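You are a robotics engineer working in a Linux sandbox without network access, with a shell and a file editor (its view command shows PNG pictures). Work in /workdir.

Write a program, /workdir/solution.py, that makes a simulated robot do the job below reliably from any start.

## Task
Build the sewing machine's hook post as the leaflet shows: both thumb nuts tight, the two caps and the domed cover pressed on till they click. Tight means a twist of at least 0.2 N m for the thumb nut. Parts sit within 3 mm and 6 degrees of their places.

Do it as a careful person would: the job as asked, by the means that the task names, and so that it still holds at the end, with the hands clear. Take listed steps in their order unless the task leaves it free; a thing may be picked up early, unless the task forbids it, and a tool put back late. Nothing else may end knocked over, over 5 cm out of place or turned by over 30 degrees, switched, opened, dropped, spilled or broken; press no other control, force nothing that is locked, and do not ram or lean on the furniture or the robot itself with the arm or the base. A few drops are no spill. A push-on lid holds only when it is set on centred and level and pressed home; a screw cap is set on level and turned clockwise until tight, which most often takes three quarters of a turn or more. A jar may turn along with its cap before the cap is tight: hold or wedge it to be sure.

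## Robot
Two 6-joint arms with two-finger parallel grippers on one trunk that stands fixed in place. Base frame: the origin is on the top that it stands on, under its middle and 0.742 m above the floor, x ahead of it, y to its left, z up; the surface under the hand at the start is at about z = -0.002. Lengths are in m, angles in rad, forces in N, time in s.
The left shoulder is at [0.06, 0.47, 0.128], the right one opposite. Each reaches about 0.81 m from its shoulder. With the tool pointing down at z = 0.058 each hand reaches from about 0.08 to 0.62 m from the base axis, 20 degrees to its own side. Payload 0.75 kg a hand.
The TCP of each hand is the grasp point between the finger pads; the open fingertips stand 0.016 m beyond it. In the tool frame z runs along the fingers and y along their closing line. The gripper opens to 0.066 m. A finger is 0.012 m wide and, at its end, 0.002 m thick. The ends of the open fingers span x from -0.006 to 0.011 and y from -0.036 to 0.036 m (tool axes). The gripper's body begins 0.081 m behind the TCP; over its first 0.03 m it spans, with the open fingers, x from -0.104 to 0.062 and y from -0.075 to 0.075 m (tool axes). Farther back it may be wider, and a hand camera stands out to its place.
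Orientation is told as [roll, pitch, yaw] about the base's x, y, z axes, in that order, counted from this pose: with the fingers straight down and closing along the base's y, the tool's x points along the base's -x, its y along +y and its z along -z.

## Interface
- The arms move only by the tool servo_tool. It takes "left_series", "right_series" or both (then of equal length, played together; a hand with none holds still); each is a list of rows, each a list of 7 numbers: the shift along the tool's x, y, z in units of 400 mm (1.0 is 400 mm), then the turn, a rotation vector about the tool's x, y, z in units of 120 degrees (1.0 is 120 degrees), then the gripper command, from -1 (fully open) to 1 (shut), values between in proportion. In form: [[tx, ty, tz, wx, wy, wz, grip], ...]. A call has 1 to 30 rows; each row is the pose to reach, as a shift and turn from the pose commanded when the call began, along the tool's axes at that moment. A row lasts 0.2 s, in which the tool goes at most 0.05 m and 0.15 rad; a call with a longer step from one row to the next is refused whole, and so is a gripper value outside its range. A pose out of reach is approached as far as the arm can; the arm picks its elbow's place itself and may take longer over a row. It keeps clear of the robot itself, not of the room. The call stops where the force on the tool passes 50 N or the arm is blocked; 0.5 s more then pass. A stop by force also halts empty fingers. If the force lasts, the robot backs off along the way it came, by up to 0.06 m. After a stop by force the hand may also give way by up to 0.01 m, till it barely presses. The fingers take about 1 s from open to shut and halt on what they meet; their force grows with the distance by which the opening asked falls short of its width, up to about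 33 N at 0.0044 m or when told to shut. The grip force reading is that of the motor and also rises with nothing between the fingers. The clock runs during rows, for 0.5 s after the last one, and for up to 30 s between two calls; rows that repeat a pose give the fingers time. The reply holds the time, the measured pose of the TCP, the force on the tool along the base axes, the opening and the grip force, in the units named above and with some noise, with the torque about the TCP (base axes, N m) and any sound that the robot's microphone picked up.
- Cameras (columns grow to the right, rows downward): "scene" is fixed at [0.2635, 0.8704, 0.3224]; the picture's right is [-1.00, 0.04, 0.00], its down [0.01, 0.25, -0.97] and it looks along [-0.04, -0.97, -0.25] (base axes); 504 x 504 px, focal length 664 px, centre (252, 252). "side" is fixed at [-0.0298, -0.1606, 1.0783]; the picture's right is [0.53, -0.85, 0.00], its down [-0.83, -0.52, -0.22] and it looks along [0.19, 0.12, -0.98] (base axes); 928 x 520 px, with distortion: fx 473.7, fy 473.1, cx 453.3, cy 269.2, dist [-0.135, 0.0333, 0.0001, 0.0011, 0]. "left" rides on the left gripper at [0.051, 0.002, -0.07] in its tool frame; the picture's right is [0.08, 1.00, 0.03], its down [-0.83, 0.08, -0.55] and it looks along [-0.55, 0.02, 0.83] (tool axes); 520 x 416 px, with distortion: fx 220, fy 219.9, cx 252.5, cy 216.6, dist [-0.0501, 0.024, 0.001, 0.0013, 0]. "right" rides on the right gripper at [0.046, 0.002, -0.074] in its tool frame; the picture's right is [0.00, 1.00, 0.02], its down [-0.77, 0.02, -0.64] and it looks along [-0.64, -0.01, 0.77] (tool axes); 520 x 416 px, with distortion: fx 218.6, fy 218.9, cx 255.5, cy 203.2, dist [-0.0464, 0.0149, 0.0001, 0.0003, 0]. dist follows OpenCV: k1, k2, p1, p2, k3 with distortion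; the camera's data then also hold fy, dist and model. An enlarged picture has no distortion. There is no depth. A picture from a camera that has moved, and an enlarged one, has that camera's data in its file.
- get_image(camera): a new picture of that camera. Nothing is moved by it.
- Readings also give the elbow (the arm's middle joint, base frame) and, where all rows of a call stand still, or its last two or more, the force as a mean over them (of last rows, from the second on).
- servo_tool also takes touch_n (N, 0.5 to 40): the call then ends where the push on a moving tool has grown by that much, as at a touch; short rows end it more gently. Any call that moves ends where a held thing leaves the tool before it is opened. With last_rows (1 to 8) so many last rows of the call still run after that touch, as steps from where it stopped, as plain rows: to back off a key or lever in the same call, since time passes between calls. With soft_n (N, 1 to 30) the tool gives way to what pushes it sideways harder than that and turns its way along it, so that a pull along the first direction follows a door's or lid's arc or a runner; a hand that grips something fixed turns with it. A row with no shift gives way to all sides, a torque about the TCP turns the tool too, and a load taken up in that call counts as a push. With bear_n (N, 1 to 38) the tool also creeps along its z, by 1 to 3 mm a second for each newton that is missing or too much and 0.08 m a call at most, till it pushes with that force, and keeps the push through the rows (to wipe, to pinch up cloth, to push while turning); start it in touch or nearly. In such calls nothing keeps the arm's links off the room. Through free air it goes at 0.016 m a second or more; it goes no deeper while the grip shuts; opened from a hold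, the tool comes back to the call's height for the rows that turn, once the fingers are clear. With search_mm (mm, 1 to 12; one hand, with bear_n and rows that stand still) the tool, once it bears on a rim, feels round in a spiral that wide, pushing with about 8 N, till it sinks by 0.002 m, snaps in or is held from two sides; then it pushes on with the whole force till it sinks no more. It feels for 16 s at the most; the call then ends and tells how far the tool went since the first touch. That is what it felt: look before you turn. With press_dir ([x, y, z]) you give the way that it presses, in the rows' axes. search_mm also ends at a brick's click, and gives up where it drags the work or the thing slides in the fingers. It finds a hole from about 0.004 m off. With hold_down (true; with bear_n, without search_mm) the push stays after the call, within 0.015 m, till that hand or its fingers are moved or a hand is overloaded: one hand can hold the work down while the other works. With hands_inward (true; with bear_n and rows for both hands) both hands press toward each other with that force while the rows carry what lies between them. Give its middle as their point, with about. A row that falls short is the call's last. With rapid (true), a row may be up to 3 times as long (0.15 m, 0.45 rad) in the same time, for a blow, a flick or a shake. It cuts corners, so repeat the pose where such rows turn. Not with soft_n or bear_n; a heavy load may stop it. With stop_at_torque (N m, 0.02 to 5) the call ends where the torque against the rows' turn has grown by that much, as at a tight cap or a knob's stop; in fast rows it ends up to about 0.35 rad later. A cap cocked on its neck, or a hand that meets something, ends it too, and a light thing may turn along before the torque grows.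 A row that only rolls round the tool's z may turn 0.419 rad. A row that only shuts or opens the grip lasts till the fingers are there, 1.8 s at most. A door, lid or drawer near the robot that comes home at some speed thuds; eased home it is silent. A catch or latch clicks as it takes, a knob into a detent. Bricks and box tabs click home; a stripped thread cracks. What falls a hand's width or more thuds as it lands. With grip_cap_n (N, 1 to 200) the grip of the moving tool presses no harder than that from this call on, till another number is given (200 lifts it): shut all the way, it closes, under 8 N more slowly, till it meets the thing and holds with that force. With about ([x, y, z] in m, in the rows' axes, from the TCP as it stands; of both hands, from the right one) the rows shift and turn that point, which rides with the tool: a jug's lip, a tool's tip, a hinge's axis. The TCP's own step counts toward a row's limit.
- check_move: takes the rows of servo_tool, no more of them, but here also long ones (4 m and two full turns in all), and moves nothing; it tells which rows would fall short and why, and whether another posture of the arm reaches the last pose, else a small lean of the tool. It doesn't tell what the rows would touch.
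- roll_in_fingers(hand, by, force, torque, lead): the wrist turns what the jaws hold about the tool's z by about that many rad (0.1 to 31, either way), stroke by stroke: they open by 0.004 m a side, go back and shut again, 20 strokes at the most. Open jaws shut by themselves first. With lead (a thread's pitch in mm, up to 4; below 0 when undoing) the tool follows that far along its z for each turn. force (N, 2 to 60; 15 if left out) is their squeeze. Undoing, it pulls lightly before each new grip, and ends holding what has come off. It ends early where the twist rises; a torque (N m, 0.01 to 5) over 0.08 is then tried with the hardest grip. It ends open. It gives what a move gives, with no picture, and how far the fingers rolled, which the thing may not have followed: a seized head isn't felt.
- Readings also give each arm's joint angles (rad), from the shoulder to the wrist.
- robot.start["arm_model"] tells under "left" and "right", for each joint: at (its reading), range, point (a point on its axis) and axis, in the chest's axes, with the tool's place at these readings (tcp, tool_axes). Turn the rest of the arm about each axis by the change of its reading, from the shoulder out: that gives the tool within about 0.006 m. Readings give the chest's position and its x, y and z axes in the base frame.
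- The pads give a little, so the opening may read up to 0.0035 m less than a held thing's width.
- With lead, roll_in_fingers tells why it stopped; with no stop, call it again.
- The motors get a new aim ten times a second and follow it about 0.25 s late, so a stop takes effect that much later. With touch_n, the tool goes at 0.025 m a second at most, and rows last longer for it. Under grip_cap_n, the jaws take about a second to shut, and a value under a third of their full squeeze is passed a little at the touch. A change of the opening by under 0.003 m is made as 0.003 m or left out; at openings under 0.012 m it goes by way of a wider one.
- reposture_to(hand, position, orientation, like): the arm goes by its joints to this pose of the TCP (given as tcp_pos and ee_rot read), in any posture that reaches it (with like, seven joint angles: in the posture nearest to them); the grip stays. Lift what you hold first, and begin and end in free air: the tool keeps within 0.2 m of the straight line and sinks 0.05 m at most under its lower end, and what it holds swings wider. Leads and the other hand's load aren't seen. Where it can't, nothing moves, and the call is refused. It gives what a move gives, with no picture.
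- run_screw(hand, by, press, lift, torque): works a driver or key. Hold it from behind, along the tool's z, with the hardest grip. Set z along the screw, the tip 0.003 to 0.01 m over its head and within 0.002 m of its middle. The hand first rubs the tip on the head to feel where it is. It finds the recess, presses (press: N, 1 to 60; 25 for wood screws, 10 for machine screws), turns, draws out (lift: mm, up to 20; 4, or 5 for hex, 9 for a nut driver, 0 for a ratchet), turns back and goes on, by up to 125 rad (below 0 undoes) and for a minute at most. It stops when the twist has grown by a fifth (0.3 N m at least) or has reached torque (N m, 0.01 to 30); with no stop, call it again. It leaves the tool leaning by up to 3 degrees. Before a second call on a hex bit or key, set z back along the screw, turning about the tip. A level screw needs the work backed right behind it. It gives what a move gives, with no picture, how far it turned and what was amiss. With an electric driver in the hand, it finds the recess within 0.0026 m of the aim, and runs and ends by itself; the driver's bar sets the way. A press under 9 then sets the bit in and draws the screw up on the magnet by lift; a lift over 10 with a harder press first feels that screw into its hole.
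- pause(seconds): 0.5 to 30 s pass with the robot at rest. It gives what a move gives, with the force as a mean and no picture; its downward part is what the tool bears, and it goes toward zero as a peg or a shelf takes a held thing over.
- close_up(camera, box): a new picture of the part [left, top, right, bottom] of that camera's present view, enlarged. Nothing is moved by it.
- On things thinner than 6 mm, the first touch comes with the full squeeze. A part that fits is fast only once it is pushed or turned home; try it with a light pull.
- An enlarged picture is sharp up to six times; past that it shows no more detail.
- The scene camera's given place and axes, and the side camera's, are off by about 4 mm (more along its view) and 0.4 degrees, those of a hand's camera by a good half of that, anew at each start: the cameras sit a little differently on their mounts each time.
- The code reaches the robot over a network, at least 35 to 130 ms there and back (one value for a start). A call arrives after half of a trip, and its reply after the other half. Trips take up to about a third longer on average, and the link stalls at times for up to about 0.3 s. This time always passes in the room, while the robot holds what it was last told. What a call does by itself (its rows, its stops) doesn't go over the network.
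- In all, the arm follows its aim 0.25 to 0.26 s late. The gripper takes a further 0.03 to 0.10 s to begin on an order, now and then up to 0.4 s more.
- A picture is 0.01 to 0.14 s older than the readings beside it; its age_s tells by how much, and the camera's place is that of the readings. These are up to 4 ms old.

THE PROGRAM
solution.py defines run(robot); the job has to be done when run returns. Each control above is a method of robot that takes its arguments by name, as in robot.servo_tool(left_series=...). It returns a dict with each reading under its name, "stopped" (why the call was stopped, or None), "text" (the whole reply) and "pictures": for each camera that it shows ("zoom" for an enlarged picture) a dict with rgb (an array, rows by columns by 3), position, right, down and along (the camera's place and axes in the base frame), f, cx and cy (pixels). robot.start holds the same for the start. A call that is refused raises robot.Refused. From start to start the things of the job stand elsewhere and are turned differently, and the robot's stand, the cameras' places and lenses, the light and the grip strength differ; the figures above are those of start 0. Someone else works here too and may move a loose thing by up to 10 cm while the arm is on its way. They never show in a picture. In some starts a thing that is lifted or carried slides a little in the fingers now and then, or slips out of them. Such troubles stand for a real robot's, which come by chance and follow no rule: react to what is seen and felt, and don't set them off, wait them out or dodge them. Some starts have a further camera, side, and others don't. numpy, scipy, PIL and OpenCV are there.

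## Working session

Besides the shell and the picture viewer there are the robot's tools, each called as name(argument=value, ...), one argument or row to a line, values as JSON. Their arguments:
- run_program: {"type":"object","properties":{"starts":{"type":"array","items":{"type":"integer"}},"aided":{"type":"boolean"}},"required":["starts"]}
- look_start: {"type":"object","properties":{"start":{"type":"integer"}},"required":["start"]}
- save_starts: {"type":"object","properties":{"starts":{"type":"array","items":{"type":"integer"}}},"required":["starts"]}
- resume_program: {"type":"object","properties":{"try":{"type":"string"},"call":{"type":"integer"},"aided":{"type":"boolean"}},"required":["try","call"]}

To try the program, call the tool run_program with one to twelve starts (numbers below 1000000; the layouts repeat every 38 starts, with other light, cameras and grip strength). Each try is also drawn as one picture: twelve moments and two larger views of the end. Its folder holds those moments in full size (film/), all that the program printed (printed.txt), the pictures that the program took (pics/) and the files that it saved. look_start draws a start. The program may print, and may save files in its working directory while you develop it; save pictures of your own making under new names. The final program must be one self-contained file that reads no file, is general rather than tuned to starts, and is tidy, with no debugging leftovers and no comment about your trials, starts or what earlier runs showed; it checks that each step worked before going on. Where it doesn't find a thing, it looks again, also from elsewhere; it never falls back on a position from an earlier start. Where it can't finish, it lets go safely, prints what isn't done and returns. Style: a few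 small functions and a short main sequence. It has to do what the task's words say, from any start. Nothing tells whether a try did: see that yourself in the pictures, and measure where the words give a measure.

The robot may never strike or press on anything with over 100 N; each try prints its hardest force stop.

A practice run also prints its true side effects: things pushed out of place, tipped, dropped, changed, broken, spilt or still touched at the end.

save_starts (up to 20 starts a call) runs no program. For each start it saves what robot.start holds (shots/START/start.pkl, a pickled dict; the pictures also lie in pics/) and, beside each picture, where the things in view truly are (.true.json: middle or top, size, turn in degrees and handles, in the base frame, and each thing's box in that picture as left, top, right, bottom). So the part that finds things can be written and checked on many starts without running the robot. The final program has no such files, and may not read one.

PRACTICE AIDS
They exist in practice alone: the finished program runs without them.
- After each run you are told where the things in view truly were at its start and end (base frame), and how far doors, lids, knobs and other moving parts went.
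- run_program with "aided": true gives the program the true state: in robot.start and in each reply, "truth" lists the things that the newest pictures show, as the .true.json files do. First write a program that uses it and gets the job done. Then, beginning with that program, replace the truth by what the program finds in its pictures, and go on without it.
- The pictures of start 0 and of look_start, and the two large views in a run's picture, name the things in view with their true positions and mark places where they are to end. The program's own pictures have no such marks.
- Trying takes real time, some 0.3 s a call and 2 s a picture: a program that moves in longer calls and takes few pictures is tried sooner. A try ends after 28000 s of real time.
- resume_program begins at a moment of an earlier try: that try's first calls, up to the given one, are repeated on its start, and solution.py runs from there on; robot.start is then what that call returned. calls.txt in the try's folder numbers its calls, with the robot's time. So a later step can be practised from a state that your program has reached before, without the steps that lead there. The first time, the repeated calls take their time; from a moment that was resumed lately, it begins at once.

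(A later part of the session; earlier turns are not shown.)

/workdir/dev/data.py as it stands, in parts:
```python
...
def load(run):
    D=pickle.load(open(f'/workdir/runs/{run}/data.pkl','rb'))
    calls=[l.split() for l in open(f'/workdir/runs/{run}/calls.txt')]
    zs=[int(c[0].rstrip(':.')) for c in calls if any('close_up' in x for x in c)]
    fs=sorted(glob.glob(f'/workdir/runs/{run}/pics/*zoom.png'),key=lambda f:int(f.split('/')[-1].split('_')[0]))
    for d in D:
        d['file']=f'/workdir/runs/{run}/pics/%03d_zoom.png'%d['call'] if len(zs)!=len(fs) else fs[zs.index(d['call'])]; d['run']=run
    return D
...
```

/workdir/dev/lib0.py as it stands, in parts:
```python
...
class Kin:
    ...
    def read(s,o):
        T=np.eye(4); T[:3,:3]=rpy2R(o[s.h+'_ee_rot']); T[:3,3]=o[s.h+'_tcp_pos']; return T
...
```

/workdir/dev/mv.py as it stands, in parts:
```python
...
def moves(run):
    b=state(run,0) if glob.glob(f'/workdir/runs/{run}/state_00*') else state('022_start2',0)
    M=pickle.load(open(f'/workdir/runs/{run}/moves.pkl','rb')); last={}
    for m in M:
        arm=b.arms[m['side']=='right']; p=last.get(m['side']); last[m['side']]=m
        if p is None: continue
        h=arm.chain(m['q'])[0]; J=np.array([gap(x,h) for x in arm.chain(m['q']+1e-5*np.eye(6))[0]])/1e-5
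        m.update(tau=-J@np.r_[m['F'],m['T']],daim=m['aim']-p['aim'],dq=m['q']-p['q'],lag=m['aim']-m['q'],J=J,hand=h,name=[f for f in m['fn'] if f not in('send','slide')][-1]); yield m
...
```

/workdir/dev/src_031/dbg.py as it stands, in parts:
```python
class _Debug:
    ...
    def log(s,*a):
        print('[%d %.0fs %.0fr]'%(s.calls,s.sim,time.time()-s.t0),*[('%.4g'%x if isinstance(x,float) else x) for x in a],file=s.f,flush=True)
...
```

run_program(
  starts=[1,2,3,4,5,6,7,14,16,17],
  aided=true,
)

```text
start 1: the program ran to its end; ended at 2104 s after 1230 calls; force stops 0; side effects: none; picture: runs/032_start1/film.png
truly, at the start (base frame, m): flanged bush middle [0.34, 0.195, 0.008], turned -110.0 degrees; short feed shaft middle [0.333, -0.281, 0.071], turned -9.0 degrees; flanged bush middle [0.348, 0.046, 0.008], turned 102.0 degrees; long hook shaft middle [0.316, -0.2, 0.081], turned 125.0 degrees; post column middle [0.339, 0.359, 0.054], turned -98.0 degrees; head plate middle [0.473, -0.346, 0.01], turned -175.0 degrees; ball bearing middle [0.173, 0.013, -0.002], turned 21.0 degrees; rotary hook middle [0.157, 0.248, 0.008], turned 49.0 degrees; green bobbin middle [0.37, -0.113, 0.0], turned -14.0 degrees; feed wheel middle [0.19, -0.265, 0.014], turned -99.0 degrees; thumb nut middle [0.23, 0.325, 0.007], turned -144.0 degrees; thumb nut middle [0.229, 0.267, 0.007], turned 60.0 degrees; bobbin cap middle [0.335, -0.416, -0.001], turned -149.0 degrees; needle plate cap middle [0.121, 0.066, 0.002], turned -151.0 degrees; domed cover middle [0.19, 0.375, 0.016], turned 175.0 degrees; shaft block middle [0.324, -0.241, 0.01], turned 102.0 degrees
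truly, at the end (base frame, m): flanged bush middle [0.273, 0.041, 0.019], turned -32.0 degrees; post column middle [0.274, 0.021, 0.083], turned -86.0 degrees; head plate middle [0.275, 0.021, 0.153], turned -86.0 degrees; feed wheel middle [0.273, 0.044, 0.17], turned 94.0 degrees; thumb nut middle [0.269, 0.106, 0.045], turned 41.0 degrees; thumb nut middle [0.279, -0.064, 0.045], turned -71.0 degrees; needle plate cap middle [0.273, 0.043, 0.176], turned -86.0 degrees; domed cover middle [0.276, 0.001, 0.181], turned 109.0 degrees; slotted block middle [0.186, -0.27, 0.002], turned 80.0 degrees; shaft block middle [0.321, -0.242, 0.01], turned 100.0 degrees
the bush has slipped out of the fingers

start 2: the program ran to its end; ended at 2100 s after 1218 calls; force stops 1, the hardest at 54 N; side effects: none; picture: runs/032_start2/film.png
truly, at the start (base frame, m): flanged bush middle [0.438, 0.053, 0.01], turned 22.0 degrees; short feed shaft middle [0.456, -0.299, 0.069], turned -13.0 degrees; flanged bush middle [0.211, 0.356, 0.01], turned -82.0 degrees; long hook shaft middle [0.493, -0.368, 0.078], turned 168.0 degrees; post column middle [0.463, 0.406, 0.053], turned -101.0 degrees; head plate middle [0.333, -0.081, 0.012], turned -72.0 degrees; ball bearing middle [0.441, -0.113, 0.0], turned -117.0 degrees; rotary hook middle [0.265, 0.515, 0.01], turned -96.0 degrees; green bobbin middle [0.337, 0.554, 0.002], turned -157.0 degrees; feed wheel middle [0.359, 0.281, 0.015], turned 88.0 degrees; thumb nut middle [0.232, 0.26, 0.009], turned 66.0 degrees; thumb nut middle [0.331, 0.404, 0.009], turned -1.0 degrees; bobbin cap middle [0.169, -0.208, 0.001], turned -92.0 degrees; needle plate cap middle [0.457, 0.124, 0.004], turned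 60.0 degrees; domed cover middle [0.259, 0.002, 0.017], turned -137.0 degrees; slotted block middle [0.36, 0.28, 0.004], turned -92.0 degrees
truly, at the end (base frame, m): flanged bush middle [0.355, 0.073, 0.02], turned -62.0 degrees; flanged bush middle [0.356, 0.11, 0.02], turned 106.0 degrees; post column middle [0.355, 0.092, 0.08], turned 88.0 degrees; head plate middle [0.355, 0.091, 0.145], turned -92.0 degrees; ball bearing middle [0.354, 0.073, 0.15], turned -34.0 degrees; feed wheel middle [0.356, 0.113, 0.162], turned 87.0 degrees; thumb nut middle [0.353, 0.012, 0.044], turned 119.0 degrees; thumb nut middle [0.359, 0.172, 0.044], turned 51.0 degrees; needle plate cap middle [0.356, 0.113, 0.167], turned 88.0 degrees; domed cover middle [0.354, 0.073, 0.172], turned 9.0 degrees; slotted block middle [0.356, 0.283, 0.004], turned -91.0 degrees; shaft block middle [0.471, -0.336, 0.012], turned 118.0 degrees

start 3: the program ran to its end; ended at 2351 s after 1435 calls; force stops 0; side effects: none; picture: runs/032_start3/film.png
truly, at the start (base frame, m): flanged bush middle [0.168, 0.262, 0.003], turned 69.0 degrees; short feed shaft middle [0.343, 0.28, 0.06], turned -177.0 degrees; flanged bush middle [0.391, 0.004, 0.003], turned 153.0 degrees; long hook shaft middle [0.368, 0.351, 0.068], turned 34.0 degrees; post column middle [0.481, -0.351, 0.044], turned -62.0 degrees; head plate middle [0.423, -0.205, 0.004], turned 16.0 degrees; ball bearing middle [0.157, -0.355, -0.006], turned 7.0 degrees; rotary hook middle [0.21, 0.057, 0.003], turned 39.0 degrees; green bobbin middle [0.231, -0.104, -0.005], turned 86.0 degrees; feed wheel middle [0.172, 0.157, 0.008], turned 121.0 degrees; thumb nut middle [0.256, -0.034, 0.002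], turned 143.0 degrees; thumb nut middle [0.18, 0.38, 0.002], turned -56.0 degrees; bobbin cap middle [0.145, -0.118, -0.006], turned -136.0 degrees; needle plate cap middle [0.24, 0.343, -0.003], turned -109.0 degrees; domed cover middle [0.257, -0.217, 0.01], turned 168.0 degrees; shaft block middle [0.355, 0.316, 0.004], turned -109.0 degrees
truly, at the end (base frame, m): flanged bush middle [0.299, 0.011, 0.012], turned -63.0 degrees; post column middle [0.302, -0.006, 0.07], turned 101.0 degrees; head plate middle [0.302, -0.006, 0.133], turned -78.0 degrees; feed wheel middle [0.297, 0.014, 0.149], turned 102.0 degrees; thumb nut middle [0.317, -0.082, 0.036], turned -139.0 degrees; thumb nut middle [0.287, 0.068, 0.036], turned 8.0 degrees; needle plate cap middle [0.298, 0.014, 0.154], turned 102.0 degrees; domed cover middle [0.306, -0.023, 0.158], turned -79.0 degrees; shaft block middle [0.355, 0.316, 0.004], turned -109.0 degrees; slotted block middle [0.169, 0.16, -0.003], turned -58.0 degrees
the bush is not where it was

start 4: the program ran to its end; ended at 1949 s after 1201 calls; force stops 2, the hardest at 63 N; side effects: none; picture: runs/032_start4/film.png
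truly, at the start (base frame, m): flanged bush middle [0.358, 0.288, 0.008], turned -118.0 degrees; short feed shaft middle [0.306, 0.22, 0.073], turned 4.0 degrees; flanged bush middle [0.337, -0.256, 0.008], turned 6.0 degrees; long hook shaft middle [0.289, 0.304, 0.083], turned 137.0 degrees; post column middle [0.452, -0.351, 0.056], turned -173.0 degrees; head plate middle [-0.052, -0.194, 0.01], turned -26.0 degrees; ball bearing middle [0.351, -0.127, -0.002], turned -151.0 degrees; rotary hook middle [0.14, -0.05, 0.008], turned -180.0 degrees; green bobbin middle [0.037, 0.072, 0.0], turned 92.0 degrees; feed wheel middle [0.22, 0.128, 0.014], turned -88.0 degrees; thumb nut middle [0.161, 0.035, 0.007], turned 54.0 degrees; thumb nut middle [0.408, -0.034, 0.007], turned 64.0 degrees; bobbin cap middle [0.192, -0.215, -0.001], turned -74.0 degrees; needle plate cap middle [0.407, -0.146, 0.002], turned -161.0 degrees; domed cover middle [0.115, -0.206, 0.016], turned -145.0 degrees; leaflet middle [0.524, 0.032, 0.12], turned -80.0 degrees
truly, at the end (base frame, m): flanged bush middle [0.248, -0.029, 0.019], turned -64.0 degrees; long hook shaft middle [0.255, -0.07, 0.091], turned 54.0 degrees; post column middle [0.252, -0.05, 0.086], turned -81.0 degrees; head plate middle [0.251, -0.05, 0.157], turned -81.0 degrees; ball bearing middle [0.254, -0.07, 0.161], turned 107.0 degrees; green bobbin middle [0.255, -0.07, 0.183], turned 156.0 degrees; feed wheel middle [0.247, -0.028, 0.175], turned 99.0 degrees; thumb nut middle [0.237, 0.037, 0.046], turned -150.0 degrees; thumb nut middle [0.266, -0.136, 0.046], turned 32.0 degrees; needle plate cap middle [0.247, -0.027, 0.181], turned -81.0 degrees; domed cover middle [0.255, -0.07, 0.186], turned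 -65.0 degrees; shaft block middle [0.298, 0.262, 0.01], turned -79.0 degrees; slotted block middle [0.22, 0.134, 0.002], turned -88.0 degrees
the bush has slipped out of the fingers

start 5: the program ran to its end; ended at 2031 s after 1147 calls; force stops 0; side effects: none; picture: runs/032_start5/film.png
truly, at the start (base frame, m): flanged bush middle [0.289, 0.169, 0.014], turned 24.0 degrees; short feed shaft middle [0.445, -0.295, 0.077], turned 173.0 degrees; flanged bush middle [0.225, -0.048, 0.014], turned 111.0 degrees; long hook shaft middle [0.425, -0.214, 0.087], turned -13.0 degrees; post column middle [0.496, 0.363, 0.06], turned -100.0 degrees; head plate middle [0.477, -0.079, 0.015], turned 82.0 degrees; ball bearing middle [0.266, 0.006, 0.003], turned 64.0 degrees; rotary hook middle [0.238, 0.192, 0.014], turned -176.0 degrees; green bobbin middle [0.323, -0.351, 0.005], turned -32.0 degrees; feed wheel middle [0.289, -0.129, 0.019], turned 1.0 degrees; thumb nut middle [0.47, 0.131, 0.013], turned -172.0 degrees; thumb nut middle [0.338, 0.418, 0.013], turned 159.0 degrees; bobbin cap middle [0.094, -0.057, 0.004], turned 62.0 degrees; needle plate cap middle [0.48, 0.19, 0.007], turned 29.0 degrees; domed cover middle [0.211, 0.11, 0.021], turned 78.0 degrees; slotted block middle [0.289, -0.131, 0.007], turned -179.0 degrees
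truly, at the end (base frame, m): flanged bush middle [0.359, 0.067, 0.024], turned -56.0 degrees; long hook shaft middle [0.359, 0.068, 0.094], turned -52.0 degrees; post column middle [0.359, 0.088, 0.089], turned -90.0 degrees; head plate middle [0.359, 0.088, 0.159], turned -90.0 degrees; ball bearing middle [0.359, 0.068, 0.164], turned 27.0 degrees; rotary hook middle [0.36, 0.068, 0.181], turned -94.0 degrees; feed wheel middle [0.36, 0.111, 0.177], turned 90.0 degrees; thumb nut middle [0.359, 0.002, 0.05], turned -164.0 degrees; thumb nut middle [0.359, 0.174, 0.05], turned -123.0 degrees; needle plate cap middle [0.359, 0.111, 0.182], turned -91.0 degrees; domed cover middle [0.359, 0.068, 0.188], turned 74.0 degrees; shaft block middle [0.434, -0.255, 0.015], turned 103.0 degrees; slotted block middle [0.288, -0.131, 0.007], turned -178.0 degrees

start 6: the program ran to its end; ended at 2102 s after 1224 calls; force stops 0; side effects: none; picture: runs/032_start6/film.png
truly, at the start (base frame, m): flanged bush middle [0.198, 0.105, 0.005], turned -167.0 degrees; short feed shaft middle [0.417, -0.274, 0.065], turned -140.0 degrees; flanged bush middle [0.179, -0.016, 0.005], turned -178.0 degrees; long hook shaft middle [0.339, -0.269, 0.074], turned 166.0 degrees; post column middle [0.366, 0.26, 0.049], turned -98.0 degrees; head plate middle [0.174, -0.283, 0.007], turned 22.0 degrees; ball bearing middle [0.361, -0.128, -0.005], turned 24.0 degrees; rotary hook middle [0.096, -0.291, 0.005], turned -53.0 degrees; green bobbin middle [0.245, 0.52, -0.003], turned -177.0 degrees; feed wheel middle [0.183, 0.267, 0.01], turned 78.0 degrees; thumb nut middle [0.27, 0.428, 0.004], turned 33.0 degrees; thumb nut middle [0.064, 0.213, 0.004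], turned 55.0 degrees; bobbin cap middle [0.323, -0.011, -0.004], turned 150.0 degrees; needle plate cap middle [-0.047, -0.095, -0.001], turned -116.0 degrees; domed cover middle [0.113, -0.008, 0.013], turned -26.0 degrees; leaflet middle [0.529, 0.088, 0.13], turned -92.0 degrees
truly, at the end (base frame, m): post column middle [0.251, 0.099, 0.076], turned -92.0 degrees; head plate middle [0.252, 0.1, 0.142], turned -92.0 degrees; ball bearing middle [0.25, 0.081, 0.146], turned 113.0 degrees; feed wheel middle [0.251, 0.121, 0.158], turned -93.0 degrees; thumb nut middle [0.254, 0.18, 0.04], turned 105.0 degrees; thumb nut middle [0.247, 0.018, 0.04], turned 9.0 degrees; bobbin cap middle [0.25, 0.081, 0.176], turned 107.0 degrees; needle plate cap middle [0.252, 0.121, 0.164], turned -93.0 degrees; domed cover middle [0.251, 0.081, 0.168], turned -78.0 degrees; shaft block middle [0.37, -0.276, 0.007], turned -4.0 degrees; slotted block middle [0.183, 0.271, -0.001], turned -102.0 degrees

start 7: the program ran to its end; ended at 2358 s after 1430 calls; force stops 0; side effects: none; picture: runs/032_start7/film.png
truly, at the start (base frame, m): flanged bush middle [0.218, 0.249, 0.014], turned -26.0 degrees; short feed shaft middle [0.463, 0.208, 0.078], turned 86.0 degrees; flanged bush middle [0.485, 0.444, 0.014], turned 51.0 degrees; long hook shaft middle [0.485, 0.289, 0.087], turned 118.0 degrees; post column middle [0.356, -0.17, 0.06], turned 71.0 degrees; head plate middle [0.26, -0.374, 0.016], turned -172.0 degrees; ball bearing middle [-0.002, -0.256, 0.004], turned -126.0 degrees; rotary hook middle [0.4, 0.03, 0.014], turned -2.0 degrees; green bobbin middle [0.191, 0.125, 0.006], turned 77.0 degrees; feed wheel middle [0.324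, 0.304, 0.02], turned 112.0 degrees; thumb nut middle [0.241, -0.238, 0.013], turned -167.0 degrees; thumb nut middle [0.265, 0.113, 0.013], turned -141.0 degrees; bobbin cap middle [0.131, -0.023, 0.005], turned -2.0 degrees; needle plate cap middle [0.369, 0.461, 0.008], turned 148.0 degrees; domed cover middle [0.121, -0.095, 0.022], turned -70.0 degrees; slotted block middle [0.326, 0.305, 0.007], turned -71.0 degrees
truly, at the end (base frame, m): flanged bush middle [0.33, 0.081, 0.025], turned 26.0 degrees; post column middle [0.325, 0.063, 0.09], turned 75.0 degrees; head plate middle [0.325, 0.063, 0.159], turned -105.0 degrees; feed wheel middle [0.332, 0.085, 0.177], turned -105.0 degrees; thumb nut middle [0.346, 0.145, 0.051], turned -57.0 degrees; thumb nut middle [0.303, -0.021, 0.051], turned -161.0 degrees; needle plate cap middle [0.331, 0.085, 0.183], turned 75.0 degrees; domed cover middle [0.32, 0.044, 0.188], turned -75.0 degrees; slotted block middle [0.323, 0.308, 0.007], turned -69.0 degrees; shaft block middle [0.467, 0.252, 0.016], turned -105.0 degrees
the bush is not where it was

start 14: the program ran to its end; ended at 2299 s after 1315 calls; force stops 0; side effects: none; picture: runs/032_start14/film.png
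truly, at the start (base frame, m): flanged bush middle [0.367, 0.463, 0.01], turned 48.0 degrees; short feed shaft middle [0.429, 0.177, 0.07], turned -122.0 degrees; flanged bush middle [0.116, 0.072, 0.01], turned 20.0 degrees; long hook shaft middle [0.414, 0.254, 0.079], turned 149.0 degrees; post column middle [0.449, -0.287, 0.053], turned -19.0 degrees; head plate middle [0.262, -0.155, 0.012], turned -69.0 degrees; ball bearing middle [0.467, -0.044, 0.001], turned 47.0 degrees; rotary hook middle [0.4, -0.034, 0.01], turned -11.0 degrees; green bobbin middle [0.363, 0.408, 0.003], turned 173.0 degrees; feed wheel middle [0.292, 0.26, 0.016], turned -71.0 degrees; thumb nut middle [0.221, 0.076, 0.009], turned -171.0 degrees; thumb nut middle [0.074, 0.243, 0.009], turned 22.0 degrees; bobbin cap middle [0.281, -0.043, 0.002], turned -71.0 degrees; needle plate cap middle [0.402, -0.142, 0.004], turned 41.0 degrees; domed cover middle [0.171, -0.109, 0.018], turned -124.0 degrees; slotted block middle [0.294, 0.26, 0.004], turned -74.0 degrees
truly, at the end (base frame, m): flanged bush middle [0.33, 0.067, 0.02], turned -99.0 degrees; short feed shaft middle [0.33, 0.067, 0.076], turned -170.0 degrees; long hook shaft middle [0.333, 0.03, 0.085], turned 128.0 degrees; post column middle [0.332, 0.049, 0.081], turned 95.0 degrees; head plate middle [0.332, 0.049, 0.146], turned -85.0 degrees; ball bearing middle [0.333, 0.03, 0.15], turned 44.0 degrees; rotary hook middle [0.333, 0.03, 0.167], turned -91.0 degrees; green bobbin middle [0.333, 0.03, 0.17], turned 49.0 degrees; feed wheel middle [0.329, 0.07, 0.162], turned 95.0 degrees; thumb nut middle [0.338, -0.031, 0.045], turned 126.0 degrees; thumb nut middle [0.325, 0.128, 0.045], turned 47.0 degrees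; bobbin cap middle [0.333, 0.03, 0.18], turned -14.0 degrees; needle plate cap middle [0.33, 0.07, 0.168], turned 94.0 degrees; domed cover middle [0.333, 0.03, 0.173], turned -101.0 degrees; slotted block middle [0.29, 0.265, 0.004], turned -71.0 degrees; shaft block middle [0.42, 0.216, 0.012], turned -79.0 degrees

start 16: the program ran to its end; ended at 2239 s after 1343 calls; force stops 1, the hardest at 50 N; side effects: none; picture: runs/032_start16/film.png
truly, at the start (base frame, m): flanged bush middle [0.419, 0.014, 0.009], turned 90.0 degrees; short feed shaft middle [0.462, 0.227, 0.07], turned -42.0 degrees; flanged bush middle [0.209, -0.01, 0.009], turned -158.0 degrees; long hook shaft middle [0.445, 0.306, 0.079], turned -17.0 degrees; post column middle [0.587, -0.355, 0.053], turned 46.0 degrees; head plate middle [0.411, -0.297, 0.01], turned 92.0 degrees; ball bearing middle [0.395, -0.223, -0.001], turned -122.0 degrees; rotary hook middle [0.222, -0.237, 0.009], turned 80.0 degrees; green bobbin middle [0.437, -0.437, 0.001], turned 84.0 degrees; feed wheel middle [0.386, 0.187, 0.014], turned 81.0 degrees; thumb nut middle [0.328, 0.119, 0.008], turned 131.0 degrees; thumb nut middle [0.431, 0.112, 0.008], turned -89.0 degrees; bobbin cap middle [0.374, 0.353, 0.0], turned 15.0 degrees; needle plate cap middle [0.488, -0.204, 0.003], turned 168.0 degrees; domed cover middle [0.335, -0.229, 0.016], turned 165.0 degrees; slotted block middle [0.388, 0.187, 0.002], turned -99.0 degrees
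truly, at the end (base frame, m): post column middle [0.368, -0.044, 0.081], turned 94.0 degrees; head plate middle [0.369, -0.044, 0.148], turned -86.0 degrees; feed wheel middle [0.367, -0.022, 0.165], turned -85.0 degrees; thumb nut middle [0.374, -0.127, 0.044], turned 66.0 degrees; bobbin cap middle [0.37, -0.063, 0.183], turned 32.0 degrees; needle plate cap middle [0.367, -0.022, 0.17], turned -87.0 degrees; domed cover middle [0.37, -0.063, 0.175], turned -87.0 degrees; shaft block middle [0.451, 0.267, 0.01], turned -78.0 degrees; slotted block middle [0.384, 0.191, 0.002], turned -99.0 degrees
the head plate has slipped out of the fingers

start 17: the program ran to its end; ended at 2074 s after 1229 calls; force stops 0; side effects: none; picture: runs/032_start17/film.png
truly, at the start (base frame, m): flanged bush middle [0.275, 0.185, 0.003], turned -45.0 degrees; short feed shaft middle [0.47, 0.174, 0.061], turned 134.0 degrees; flanged bush middle [0.312, 0.238, 0.003], turned 151.0 degrees; long hook shaft middle [0.457, 0.099, 0.07], turned 126.0 degrees; post column middle [0.364, -0.478, 0.045], turned -9.0 degrees; head plate middle [0.159, -0.106, 0.005], turned 93.0 degrees; ball bearing middle [0.22, -0.271, -0.006], turned -35.0 degrees; rotary hook middle [0.146, -0.313, 0.003], turned -154.0 degrees; green bobbin middle [0.101, 0.016, -0.004], turned -150.0 degrees; feed wheel middle [0.369, 0.143, 0.008], turned 33.0 degrees; thumb nut middle [0.251, 0.247, 0.002], turned -165.0 degrees; thumb nut middle [0.352, 0.063, 0.002], turned -117.0 degrees; bobbin cap middle [0.3, -0.31, -0.005], turned 16.0 degrees; needle plate cap middle [0.549, 0.252, -0.003], turned 1.0 degrees; domed cover middle [0.32, -0.189, 0.01], turned 162.0 degrees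; slotted block middle [0.37, 0.142, -0.003], turned -147.0 degrees
truly, at the end (base frame, m): flanged bush middle [0.278, -0.084, 0.013], turned -153.0 degrees; flanged bush middle [0.288, -0.049, 0.013], turned -130.0 degrees; long hook shaft middle [0.278, -0.084, 0.077], turned 106.0 degrees; post column middle [0.283, -0.067, 0.072], turned 76.0 degrees; head plate middle [0.283, -0.067, 0.136], turned -104.0 degrees; ball bearing middle [0.278, -0.085, 0.14], turned 78.0 degrees; rotary hook middle [0.278, -0.085, 0.157], turned -10.0 degrees; feed wheel middle [0.289, -0.047, 0.153], turned 76.0 degrees; thumb nut middle [0.303, 0.009, 0.037], turned -159.0 degrees; thumb nut middle [0.264, -0.143, 0.037], turned -147.0 degrees; bobbin cap middle [0.278, -0.085, 0.17], turned -65.0 degrees; needle plate cap middle [0.288, -0.047, 0.158], turned -104.0 degrees; domed cover middle [0.278, -0.085, 0.162], turned -75.0 degrees; slotted block middle [0.367, 0.144, -0.003], turned -148.0 degrees
the hand does not get to its place
```

```bash
cd /workdir && cat > dev/vf <<'E'
#!/usr/bin/env python3
# vf PREFIX: verdict lines for runs
import sys,re,glob,pickle,os,numpy as np
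for d in sorted(glob.glob('/workdir/runs/%s*'%sys.argv[1]),key=lambda d:int(re.findall(r'\d+',d)[-1])):
    if not os.path.exists(d+'/log.txt'): continue
    L=open(d+'/log.txt').read().split('\n'); k=-1; snaps=[]; tw={}; tr=[]; hard=0; thud=[]
    for l in L:
        m=re.match(r'\[(\d+) \S+ \S+\] +(\S+)(.*)',l)
        if not m: continue
        c,tag,r=m.groups()
        if tag=='STEP': k=int(r)
        if tag=='heard': (snaps if 'snap' in r or 'click' in r else thud).append(k)
        if tag=='twist': tw[k]=r.split()
        if tag=='TROUBLE': tr.append('%d@%s%s'%(k,c,r.split('[')[0][:42]))
    print(d.split('/')[-1],'last step',k,'snaps',snaps,'other',thud,'nuts',[(v[0],v[1],v[2]) for v in tw.values()],tr)
E
chmod +x dev/vf; dev/vf 032; dev/vf 031; grep -h "stopped" runs/032_start{2,4,16}/log.txt | grep -v "torque grew" | cut -c1-260
```

```text
032_start1 last step 14 snaps [11, 13, 14] other [] nuts [('24', '3', '-0.05809'), ('22', '0', '0.3916')] ['1@178 the bush has slipped out of the fingers ']
032_start2 last step 14 snaps [11, 13, 14] other [] nuts [('19', '0', '0.09'), ('21', '0', '-0.01791')] []
032_start3 last step 14 snaps [11, 13, 14] other [] nuts [('30', '3', '-0.1848'), ('44', '0', '0.2176')] ['1@172 the bush is not where it was ']
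032_start4 last step 14 snaps [11, 13, 14] other [] nuts [('27', '0', '0.2653'), ('27', '0', '0.01592')] ['1@239 the bush has slipped out of the fingers ']
032_start5 last step 14 snaps [11, 13, 14] other [] nuts [('23', '3', '-0.1624'), ('26', '3', '-0.3883')] []
032_start6 last step 14 snaps [11, 13, 14] other [] nuts [('19', '3', '-0.176'), ('25', '3', '-0.1128')] []
032_start7 last step 14 snaps [11, 13, 14] other [] nuts [('23', '3', '-0.169'), ('26', '3', '-0.09602')] ['1@303 the bush is not where it was ']
032_start14 last step 14 snaps [11, 13, 14] other [] nuts [('23', '3', '-0.2036'), ('33', '3', '-0.09373')] []
032_start16 last step 14 snaps [11, 13, 14] other [] nuts [('23', '0', '0.279'), ('20', '0', '0.06166')] ['7@901 the head plate has slipped out of the fin']
032_start17 last step 14 snaps [11, 13, 14] other [] nuts [('31', '3', '-0.1592'), ('22', '3', '-0.1034')] ['2@230 the hand does not get to its place ']
031_start0 last step 14 snaps [11, 13, 14] other [] nuts [('26', '3', '-0.1767'), ('26', '3', '0.01543')] []
031_start4 last step 6 snaps [] other [6] nuts [('27', '0', '0.02867')] ['6@641 the nut has slipped out of the fingers ', '6@947 not found: nut ']
031_start6 last step -1 snaps [] other [] nuts [] []
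031_start8 last step 14 snaps [11, 13, 14] other [] nuts [('23', '0', '0.08886'), ('17', '0', '0.1942')] ['5@423 the nut is not where it was ']
031_start10 last step 14 snaps [11, 13, 14] other [] nuts [('25', '0', '0.3159'), ('25', '0', '0.1575')] []
031_start12 last step 14 snaps [11, 13, 14] other [] nuts [('17', '3', '-0.1894'), ('22', '3', '-0.4021')] []
031_start13 last step 14 snaps [11, 13, 14] other [] nuts [('23', '3', '-0.3021'), ('30', '3', '-0.09404')] ['5@405 the hand does not get to its place ']
031_start14 last step 10 snaps [] other [] nuts [('23', '3', '-0.1677'), ('31', '3', '-0.1806')] ['5@334 the nut is not where it was ', '10@1040 the bobbin is not in its place ', '10@1083 the bobbin seems to lie where no hand can', '10@1382 not found: bobbin ']
031_start19 last step 14 snaps [11, 13, 14] other [] nuts [('35', '3', '-0.1841'), ('23', '3', '-0.2448')] []
031_start20 last step 14 snaps [11, 13, 14] other [] nuts [('29', '3', '-0.1718'), ('22', '3', '-0.04133')] ['5@362 the nut is not where it was ']
[763 1312s 1281r]     l 14 {'stop_at_torque': 0.36000000000000004} [368.5 196.7  52.1] F [-0.1  0.2  0.1] T [-0.04, 0.1, -0.04] w 0 24.2 stopped in row 12 (left hand): the held thing left the tool; the commanded pose is now the measured one
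[885 1523s 1518r]     l 8  [353.1  72.5 170.6] F [-0.1 -0.8  5.8] T [0.25, 0.13, 0.0] w 14.8 0.1 stops so far: 1, the hardest at 54 N stopped in row 8 (left hand): the force on the tool passed its limit at 54 N (the readings are from after the stop); the comma
[239 335s 525r]     l 13  [355.3 293.1  61.1] F [ 0.6 -0.2  0.5] T [0.13, 0.17, -0.08] w 0 25.9 stopped in row 10 (left hand): the held thing left the tool; the commanded pose is now the measured one
[873 1389s 1401r]     l 1  [221.5  39.7  86.8] F [-7.76 19.1  -3.48] T [-0.17, -0.14, 0.06] w 56.1 0.1 stops so far: 1, the hardest at 63 N stopped in row 1 (left hand): the force on the tool passed its limit at 63 N (the readings are from after the stop); the
[979 1570s 1616r]     r 8  [261.4 -69.8 180.6] F [-0.8 -0.7  2.6] T [0.21, 0.08, 0.0] w 15.6 0.1 stops so far: 2, the hardest at 63 N stopped in row 8 (right hand): the force on the tool passed its limit at 50 N (the readings are from after the stop); the comm
[885 1480s 1453r]     l 14 {'stop_at_torque': 0.36000000000000004} [348.9  21.9  62.4] F [-2.8  1.7 -0.8] T [-0.07, 0.03, 0.08] w 0 18.3 stopped in row 13 (left hand): the held thing left the tool; the commanded pose is now the measured one
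[901 1510s 1471r]     r 13  [ 403.9 -303.6   47.5] F [0.8 1.4 0.7] T [-0.14, 0.11, -0.04] w 0 25.6 stopped in row 11 (right hand): the held thing left the tool; the commanded pose is now the measured one
[1033 1711s 1700r]     r 8  [370.4 -65.3 170.9] F [1.8 1.3 5.7] T [-0.29, 0.15, -0.01] w 15.5 0.3 stops so far: 1, the hardest at 50 N stopped in row 7 (right hand): the force on the tool passed its limit at 50 N (the readings are from after the stop); the com
```

```bash
cd /workdir && dev/lg 032_start4 845 885 | cut -c1-210 | grep -v "  settle" | head -50; echo; dev/lg 032_start17 212 232 | cut -c1-200 | head -30
```

```text
847 twist 24 0 0.09248 27.5
851 align 0.6571 [0.8 -0.6 1.0 0.2 0.1 3.9]
851 CHECK nut 0.5776 1338 [0.3 -0.0 1.0] [-0.2 -0.3 0. ]
854 l 12 {'stop_at_torque': 0.21000000000000002} [243.3 38.7 61.7] F [-1. 4.3 -4.3] T [-0.27, 0.03, -0.2] w 27.5 32.5 stopped in row 3 (left hand): the torque grew by the amount asked; the commanded p
854 twist 25 1 -0.1376 27.5
858 align 0.6269 [1.0 -0.3 0.9 0.2 0.0 5.2]
858 CHECK nut 0.5841 1321 [0.3 -0.1 1.0] [-0.3 -0.1 0. ]
862 l 12 {'stop_at_torque': 0.21000000000000002} [244.8 36.7 60.4] F [-1. 3.2 -5.4] T [-0.25, -0.14, -0.0] w 27.3 33 stopped in row 4 (left hand): the torque grew by the amount asked; the commanded po
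862 twist 26 2 -0.003305 27.3
866 align 0.6496 [0.9 -0.4 0.6 0.2 0.1 0.7]
866 CHECK nut 0.551 1340 [0.4 -0.1 0.8] [-0.3 -0.6 0. ]
869 twist 27 0 0.01592 23.1
873 l 1 [221.5 39.7 86.8] F [-7.7 19.1 -3.4] T [-0.17, -0.14, 0.0] w 56.1 0.1 stops so far: 1, the hardest at 63 N stopped in row 1 (left hand): the force on the tool passed its limit at 63 N (the rea
873 STEP 7
873 mem 350
873 plan head plate 0.6663 via 0 right 3 lean -15
874 l 13 [327.7 374. 250.1] F [5.8 -2.3 3.1] T [-0.17, -0.17, 0.0] w 66 0 stops so far: 1, the hardest at 63 N
875 l 7 [262.2 469.3 285.9] F [3.9 -0.0 3.2] T [-0.02, -0.13, 0.0] w 66 0 stops so far: 1, the hardest at 63 N
876 r 15 [112.9 -194.2 138.5] F [0. -0.1 3. ] T [-0.19, 0.02, 0.0] w 57 0.1 stops so far: 1, the hardest at 63 N
877 r 8 [-52.2 -205. 73.8] F [-0.1 0.5 3.1] T [-0.17, -0.09, 0.1] w 57 0.1 stops so far: 1, the hardest at 63 N
878 r 7 [-47.9 -198.1 61.9] F [0.9 -4.8 0.3] T [-0.2, -0.08, 0.0] w 57 0.1 stops so far: 1, the hardest at 63 N
879 r 4 [-48. -194. 61.8] F [0.6 -4.7 0.6] T [-0.21, -0.08, 0.0] w 57 0.1 stops so far: 1, the hardest at 63 N
880 pre head plate 0.7504 [-0.8 1.9 1.4 -3.5 -0.9 3.7 ]
881 r 7 [-49.2 -185.3 48. ] F [0.8 0.9 3.7] T [-0.19, -0.08, 0.1] w 57 0.1 stops so far: 1, the hardest at 63 N
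882 r 4 [-49.1 -188.3 43.2] F [-0.5 0.1 2.5] T [0.07, -0.08, 0.0] w 57 0 stops so far: 1, the hardest at 63 N
883 pre head plate 0.8024 [0.3 -0.2 -0.1 -0.9 -2.1 -1.6]
884 r 6 [-49.5 -190.2 37.1] F [-0.2 0.9 2.8] T [-0.22, 0.05, 0.0] w 57 0 stops so far: 1, the hardest at 63 N
884 settle [0.3 -0.2 -16.6 -0.8 -3.6 -1.1] [-0.2 0.9 2.8] [-4.7 29.1 -22.5 3.0 -0.0 29.6 ]
885 r 7 [-49. -191.5 22. ] F [-0.4 0.8 3.3] T [-0.22, -0.05, 0.0] w 57 0.1 stops so far: 1, the hardest at 63 N
885 settle [-0.0 1.0 -1.6 4.4 -0.6 -3.7] [-0.4 0.8 3.3] [-3.5 28.7 -23.6 0.4 -3.1 35.6]

213 align 0.8196 [0.1 -0.6 -0.2 0.0 -0.0 -0.5]
213 host bush 0.7696 [-0.1 -0.0 0. -0. -0. -0. ]
213 load 0.7075 [0.0 -0.0 -0.0 -0.3 -0.9 -0.1]
218 align 0.7443 [0.5 -0.5 -0.2 0.0 -0.0 -2.0]
218 host bush 0.7329 [-0.0 0.0 -0. -0. -0. 0.0]
218 load 0.6972 [0.1 -0.0 -0.1 -0.1 -0.3 -0.1]
218 settle [1.1 0.3 -5.9 -0.1 -2.5 -2.1] [-3.2 6.3 -1.5] [0.7 2.1 4.2 -9.2 -9.4 6.3]
219 settle [1.0 1.2 -2.6 2.2 -0.9 1.1] [1.2 -4.3 2.7] [2.4 0.2 11.7 -8. -14.0 7.3]
220 settle [1.5 0.7 0.9 0.3 -1.5 4.0] [1.3 -3.9 2. ] [3.3 0.8 5.7 -4.5 -8.3 3.3 ]
221 settle [0.4 0.5 3.6 0.4 0.2 0.2] [2.6 -5.7 2.9] [3.8 0.5 -3.2 -4.2 2.1 2.7]
222 settle [0.5 -0.2 4.1 -2.2 0.1 -0.4] [1.2 -4.2 -1.5] [5.0 -0.9 -13.8 -5.7 12.0 3.7]
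223 settle [0.3 -3.3 1.2 -11.1 -1.0 0.6] [-5.4 9.7 -5.7] [5.0 -2.8 -11.3 -9.2 0.3 4. ]
224 settle [-0.6 1.6 0. 4.9 1.0 1.9 ] [3.4 -9.3 1.6] [4.6 -6.5 -2.6 -7.0 -0.0 1.3]
225 settle [-0.0 -1.9 1.9 -6.2 -1.1 0.4 ] [-2.2 3. -4.2] [3.7 -5.3 -9.3 -7.7 -0.3 0. ]
226 settle [0.4 -2.2 2.1 -6.7 -4.3 -3.4 ] [-0.7 2.1 -2.5] [2.9 -7.9 -3.1 -8.2 -11.9 3.9]
227 settle [-0.9 0.8 1.1 2.7 1. -3.2] [-3.4 5.4 -3.5] [2.6 -10.1 2.9 -9.7 -12.2 7.3]
228 settle [-0.9 0.8 1.1 2.7 1. -3.2] [-0.2 1.5 -2.4] [2.3 -10.0 1.8 -10.9 -8.2 10.3]
229 settle [-0.2 1.8 1.1 5.1 1.2 6.3] [4.9 -9.3 1.5] [1.8 -10.3 0.8 -6.1 -2.5 1.9]
230 TROUBLE the hand does not get to its place [' arm.settle(raised(aside @ host.pose @ seat @ inv(arm.grasp), height), slack, arm.grasp[:3, 3])', ' ~~~~~~~~~~^^^^^^^^^^^^^^^^^^^^^^^^^^^^^^^^^^^^^^^^^
```

```bash
cd /workdir && python3 - <<'E'
import pickle,numpy as np
np.set_printoptions(precision=3,suppress=True,linewidth=200)
M=pickle.load(open('runs/032_start4/moves.pkl','rb'))
for m in M:
    if 845<=m['call']<=874: print(m['call'],m['n'],m['q'].round(2),((m['aim']-m['q'])*1e3).round(),m['F'],m['T'],m['fn'][-2:])
E
grep stroke runs/032_start4/log.txt; sed -n '866,875p' runs/032_start4/calls.txt; ls runs/032_start4/film | tr '\n' ' '; ls runs/032_start4/v08[56]*
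```

```text
845 13 [-1.23 -1.04  1.5   0.15  0.91 -0.71] [ -3.   0. -16. -12.   9.   4.] [-3.   7.9 -0.8] [-0.19, 0.0, 0.01] ['tighten', 'send']
846 1 [-1.22 -1.04  1.5   0.15  0.91 -0.71] [ -4.   0. -14. -10.   6.   3.] [-2.18  7.02 -0.58] [-0.24, -0.03, -0.04] ['set_jaws', 'send']
847 12 [-1.06 -0.99  1.42 -0.32  1.04  1.24] [ -2.   3. -13. -13.   2.  15.] [-7.3 12.2  0.3] [-0.14, -0.38, 0.2] ['tighten', 'send']
848 2 [-1.06 -0.99  1.42 -0.32  1.05  1.24] [ -4.  -0. -15. -10.   7.   3.] [-6.5  9.3 -1.7] [-0.15, -0.29, 0.16] ['tighten', 'send']
849 1 [-1.06 -0.99  1.41 -0.32  1.05  1.25] [ -4.  -1.  -7. -12.   4.   1.] [-4.62  8.09 -0.9 ] [-0.09, -0.22, 0.01] ['set_jaws', 'send']
850 13 [-1.22 -1.05  1.5   0.15  0.91 -0.7 ] [ -4.   3. -18. -13.  13.   1.] [-2.4  8.  -0.6] [-0.21, 0.03, -0.02] ['tighten', 'send']
852 4 [-1.22 -1.04  1.5   0.15  0.91 -0.72] [ -5.   1. -12. -15.   3.   4.] [-3.   6.3  0.7] [0.16, 0.11, 0.03] ['slide', 'send']
853 1 [-1.22 -1.04  1.5   0.15  0.91 -0.72] [ -4.  -1.  -8. -15.   0.   7.] [-3.09  9.17  0.38] [0.02, -0.15, -0.06] ['set_jaws', 'send']
854 12 [-1.21 -1.05  1.52  0.1   0.88 -0.54] [0. 0. 0. 0. 0. 0.] [-1.   4.3 -4.3] [-0.27, 0.03, -0.2] ['tighten', 'send']
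855 2 [-1.21 -1.05  1.51  0.1   0.89 -0.55] [ -4.  -2.  -6. -15.  -5.  10.] [-0.9  6.3 -7. ] [-0.12, -0.3, -0.12] ['tighten', 'send']
856 1 [-1.22 -1.05  1.5   0.1   0.89 -0.56] [  4.  -2.  -1. -11. -11.  24.] [-1.87  6.27 -2.95] [-0.12, -0.12, -0.06] ['set_jaws', 'send']
857 1 [-1.23 -1.05  1.49  0.13  0.92 -0.72] [-1.  6. -3. -4. -7. 14.] [-2.1  8.3 -1.4] [-0.19, 0.02, -0.01] ['tighten', 'send']
859 6 [-1.23 -1.04  1.49  0.14  0.92 -0.72] [  4.   4.   7.   2. -13.  24.] [-1.9  3.7  1.1] [0.07, 0.1, 0.07] ['slide', 'send']
860 4 [-1.23 -1.03  1.49  0.15  0.92 -0.71] [ 5.  3.  8. -1. -9. 19.] [-2.4  3.8  1. ] [-0.18, 0.0, 0.04] ['slide', 'send']
861 1 [-1.22 -1.03  1.49  0.15  0.92 -0.71] [  3.   2.  10.  -4. -13.  20.] [-0.33  0.9   0.92] [0.13, 0.08, 0.06] ['set_jaws', 'send']
862 12 [-1.2  -1.05  1.52  0.08  0.86 -0.46] [0. 0. 0. 0. 0. 0.] [-1.   3.2 -5.4] [-0.25, -0.14, -0.02] ['tighten', 'send']
863 2 [-1.2  -1.05  1.52  0.08  0.86 -0.46] [ 5.  3.  8. -1. -9. 19.] [-1.5  0.1  1.1] [0.22, -0.06, 0.1] ['tighten', 'send']
864 1 [-1.2  -1.05  1.52  0.08  0.86 -0.45] [  5.   3.   9.  -2. -10.  10.] [-0.76  0.8   1.27] [-0.02, 0.0, -0.01] ['set_jaws', 'send']
865 3 [-1.22 -1.04  1.51  0.15  0.91 -0.69] [-2.  5. -2.  0. -6.  0.] [-2.1  8.6 -0.8] [-0.18, 0.02, -0.03] ['tighten', 'send']
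867 4 [-1.23 -1.04  1.51  0.15  0.9  -0.72] [ -1.   3.  -1.  -6. -16.  10.] [-2.9  7.8 -0.1] [0.07, 0.07, 0.07] ['slide', 'send']
868 1 [-1.23 -1.04  1.51  0.15  0.9  -0.72] [ -0.   4.  -1.  -2. -12.  10.] [-1.82  5.63  0.65] [-0.23, 0.19, -0.05] ['set_jaws', 'send']
869 12 [-1.09 -0.98  1.43 -0.33  0.99  1.25] [26.  6. -4.  5. 25. 19.] [-2.8 -5.  -1.9] [-0.26, -0.14, 0.09] ['tighten', 'send']
870 2 [-1.1  -0.98  1.42 -0.34  0.98  1.25] [ 7.  3.  1. -1. -8.  9.] [  0.  -10.8   3.4] [0.24, 0.49, -0.32] ['tighten', 'send']
871 1 [-1.1  -0.99  1.43 -0.35  1.    1.24] [ 13.   9.   0.   8. -24.  21.] [-5.56 13.88  5.07] [-2.06, -0.85, 0.52] ['set_jaws', 'send']
872 10 [-1.09 -1.01  1.37 -0.31  1.09  1.2 ] [  1. -25. -10.  -9.  -4.  18.] [-1.6  4.  -7.4] [-0.32, -0.06, 0.14] ['slide', 'send']
873 1 [-1.1  -1.03  1.39 -0.3   1.14  1.2 ] [0. 0. 0. 0. 0. 0.] [-7.76 19.1  -3.48] [-0.17, -0.14, 0.06] ['set_jaws', 'send']
874 13 [-0.27 -1.64  1.59 -0.14  1.61  0.36] [-17. -14.  -3.  22.  12. -22.] [ 5.8 -2.3  3.1] [-0.17, -0.17, 0.02] ['travel', 'send']
[492 721s 854r] stroke 6.449 right 7 30
[700 1096s 1157r] stroke 6.44 left 7 15
866 1374.6 s close_up
867 1376.1 s servo_tool
868 1377.2 s servo_tool
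869 1381.8 s servo_tool
870 1382.8 s servo_tool
871 1385.0 s servo_tool
872 1387.5 s servo_tool
873 1388.6 s servo_tool
874 1392.1 s servo_tool
875 1394.0 s servo_tool
00_0s.png 01_58s.png 02_128s.png 03_238s.png 04_354s.png 05_488s.png 06_743s.png 07_962s.png 08_1187s.png 09_1462s.png 10_1706s.png 11_1949s.png runs/032_start4/v0851_check.jpg
runs/032_start4/v0858_check.jpg
runs/032_start4/v0866_check.jpg
```

```bash
cd /workdir && python3 - <<'E'
import re,glob
for d in sorted(glob.glob('runs/03[012]_*')):
    out='';g=[]
    for l in open(d+'/log.txt'):
        m=re.match(r'\[(\d+) \S+ \S+\] +(\S+)(.*)',l)
        if not m: continue
        c,tag,r=m.groups()
        if tag=='stroke': out+=' |%s/%d '%(r.split()[2],float(r.split()[3]))
        if 'torque grew' in r: row=re.search(r'stopped in row (\d+)',r).group(1); g.append(float(re.search(r' w \S+ (\S+)',r).group(1)))
        if tag=='twist':
            v=r.split(); out+='.' if v[1]=='0' else '[%s]'%row
    print(d[5:],'%.0f'%(sum(g)/max(len(g),1)),out)
E
```

```text
030_start11 33  |7/15 ......................[5][2][3] |7/15 ......................[3][3][3]
030_start13 0 
030_start15 33  |7/30 .......................[10][2][3] |7/15 .......................[11][3][3]
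030_start20 33  |7/45 ...........................[5][3][3] |9/30 ....................[11][3][8]
030_start24 33  |7/30 ............................[6][4][11] |8/60 .........................[3][4].
030_start30 33  |8/30 ........................[8][3][3] |9/30 .....................[4][3][3]
030_start32 33  |7/30 ....................[4][3][3] |6/60 .........................[3][3].
030_start4 0 
030_start6 0 
030_start9 33  |9/30 ...............[15][3][3] |7/30 ....................[12][2][11]
031_start0 33  |7/30 ........................[3][4][4] |7/15 ........................[4][3][7]
031_start10 33  |7/15 .......................[5][6]. |7/30 .......................[6][4].
031_start12 33  |9/30 ...............[10][3][3] |7/15 ....................[12][2][5]
031_start13 33  |9/30 .....................[9][2][3] |7/15 ............................[9][3][3]
031_start14 33  |9/30 .....................[16][3][3] |7/45 .............................[4][4][4]
031_start19 33  |6/30 .................................[10][2][3] |9/30 .....................[3][2][3]
031_start20 33  |7/45 ...........................[9][2][3] |9/30 ....................[10][7][7]
031_start4 33  |7/30 .........................[6][2].
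031_start6 0 
031_start8 33  |7/45 .....................[3][3]. |9/30 ...............[10][3].
032_start1 33  |7/45 ....................[3].[3][4][4] |7/15 ....................[5][5].
032_start14 33  |9/30 .....................[16][3][3] |7/45 .............................[3].[4][4][4]
032_start16 33  |7/15 .....................[9][3]. |8/30 ..................[4][5].
032_start17 32  |6/45 .............................[4][3][3] |8/30 ....................[14][4][3]
032_start2 31  |8/30 .................[14][3]. |8/45 ...................[4][14].
032_start3 33  |7/45 ............................[7][3][4] |5/15 ..........................................[8][5].
032_start4 33  |7/30 .........................[5][3]. |7/15 .........................[3][4].
032_start5 33  |8/30 .....................[3][3][3] |7/15 ........................[12][3][3]
032_start6 33  |9/30 .................[14][2][3] |7/15 .......................[7][4][4]
032_start7 33  |9/30 .....................[3][3][3] |8/30 ........................[6][3][3]
```

```bash
cd /workdir && dev/lg 031_start13 385 405 | cut -c1-190 | tail -18; dev/sk 032_start17 2 | cut -c1-420;  dev/sk 032_start16 7 | cut -c1-420; dev/sk 032_start1 1 | cut -c1-420; dev/sk 032_start4 1 | cut -c1-420
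```

```text
387 STEP 5
387 mem 332
387 plan nut 2.925 via 0 left 0 lean -45
390 pre nut 0.6601 [-4.3 -5.4 7.3 7.5 -13.5 -0.1]
392 pre nut 0.7237 [0.2 0.3 0.7 4.5 1.4 -84.8]
393 settle [0.1 0.5 -14.0 -2.0 1.8 -1.7] [3.7 -1.9 1.9] [-3.9 -0.9 10.4 -0.6 -6.7 0.9]
394 settle [-1.8 1.0 -11.8 7.4 2.6 -7.2] [2.2 0.8 9.8] [-6.1 16.7 12.7 2.3 -11.5 12.5 ]
395 settle [-2.3 -1.6 2.9 0.9 4.0 -0.7] [0.9 1.3 4.4] [-10.9 10.0 7.7 2.9 -2.6 -1.0]
396 settle [-2.3 -1.7 3.0 -3.7 2.2 -5.2 ] [2.6 0.2 1.9] [-14.3 6.7 4.7 0.9 4.6 -2.6]
397 settle [-2.2 -1.8 3.0 -4.0 1.8 -4.7] [5.2 -1.9 0.7] [-17.7 3.3 2.0 -1.4 10.8 -4.0]
398 settle [-2.0 -1.9 3.1 -2.2 -0.0 -2.9] [-0.6 0.4 -3.5] [-21.7 -4.4 5.6 -4.3 8.6 -5.5]
399 settle [-1.9 -2.1 3.1 -4.2 -0.6 -3.8] [2.9 -0.5 -3.9] [-25.5 -9.3 4.2 -6.3 11.6 -6.8]
400 settle [-1.9 -2.0 3.1 -3.5 -1.3 -3.8] [5.1 -2.3 -6.5] [-29.5 -14.5 2.9 -7.3 14.2 -8.6]
401 settle [-1.8 -2.2 3.0 -3.0 -0.7 -1.9] [9. -5.6 -9.3] [-33.5 -20.5 3.5 -9.6 14.1 -11.2]
402 settle [-1.8 -2.2 3.0 -3.0 -0.7 -1.9] [10.1 -4.4 -9.8] [-37.6 -25.6 2.5 -11.2 15.8 -14.6 ]
403 settle [-1.8 -2.5 2.9 -5.0 -2.8 -3.6] [10. -4.2 -11.2] [-42.1 -28.8 -1.7 -11.8 19.7 -16.3]
404 settle [-1.7 -2.6 2.8 -4.1 -1.9 -1.3 ] [8.8 -3.2 -14. ] [-46.5 -34.6 -0.9 -14.9 17.7 -17.9]
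405 TROUBLE the hand does not get to its place [' arm.settle(thing.pose @ hold, 0.8 * MM, PAD, 1.2 * MM)', ' ~~~~~~~~~~^^^^^^^^^^^^^^^^^^^^^^^^^^^^^^^^^^^^^^^^^^^^', ' File "solution.py", li

199 plan long shaft 1.271 via 0 left 0 lean -30 pre0.72 pre0.72 w8.6/9.6 !!230 the hand does not get to its place  <WHERE [('long shaft', [279.0, -84.0, 99.0], 0, 88.0)]> 2.7:0 1.6:0(-1,1) 0.3:3(-2,2) 0.3:5(-2,5) L(0.61 x0.2 z-1.0 r3) =1.6 @255
     
258 plan long shaft 1.805 via 0 left 0 lean -30 pre0.71 pre0.76 w8.6/9.6 25.9:0 24.2:0 22.4:3 17.2:1 17.2:1 14.5:-1 12.3:0 8.1:-2 4.0:0 1.2:1 0.1:5(-1,2) 0.2:5(-1,2) 0.1:6(-0,2) 0.1:9 =0.4 @302
      C(0.72 0.7)

889 plan head plate 0.9992 via 0 right 3 lean -15 pre0.78 pre0.79 w41.8/42.2 <stopped in row 11 (right hand): the held thing left the tool; the commanded pose> !!901 the head plate has slipped out of the fingers  <WHERE [('head plate', [402.0, -303.0, 10.0], 0, 101.0)]> <SURVEY 2 []>
934 plan head plate 1.411 via 0 right 2 lean 15 pre0.77 pre0.77 w41.8/42.2 31.8:3 30.1:2 26.2:3 24.5:2 21.9:0 18.4:2 14.2:-1 12.4:0 11.9:2 7.0:-2 2.5:1 1.6:3 -0.2:6 -0.2:12 =-0.5 @971
      C(0.77 -0.6)

160 plan bush 0.5196 via 0 left 0 lean -15 pre0.79 pre0.81 w22.6/23.8 <stopped in row 9 (left hand): the held thing left the tool; the commanded pose i> !!178 the bush has slipped out of the fingers  <WHERE [('bush', [340.0, 195.0, 8.0], 0, -103.0), ('bush', [275.0, 2.0, 19.0], 0, 20.0)]> <SURVEY 2 []>
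209 plan bush 0.5212 via 0 left 0 lean -15 pre0.82 pre0.82 w22.6/23.8 21.7:1 18.4:2 16.2:2 13.2:2 10.2:2 7.0:2 3.8:2 0.9:2 -0.7:4 -0.8:12 -0.9:13 =-0.4 @243
      C(0.76 -0.8)

225 plan bush 0.7522 via 0 left 0 lean -15 pre0.84 pre0.85 w23.8/24.6 <stopped in row 10 (left hand): the held thing left the tool; the commanded pose > !!239 the bush has slipped out of the fingers  <WHERE [('bush', [351.0, 290.0, 8.0], 0, -117.0), ('bush', [256.0, -70.0, 19.0], 0, -82.0)]> <SURVEY 2 []>
271 plan bush 1.098 via 0 left 0 lean 0 pre0.79 pre0.79 w23.1/24.6 19.9:-1 19.9:0(-1,2) 18.2:2 15.5:2 11.9:0 8.7:2 4.7:0 1.3:1 1.0:4 0.6:10 =-0.2 @308
      C(0.79 0.6)
```

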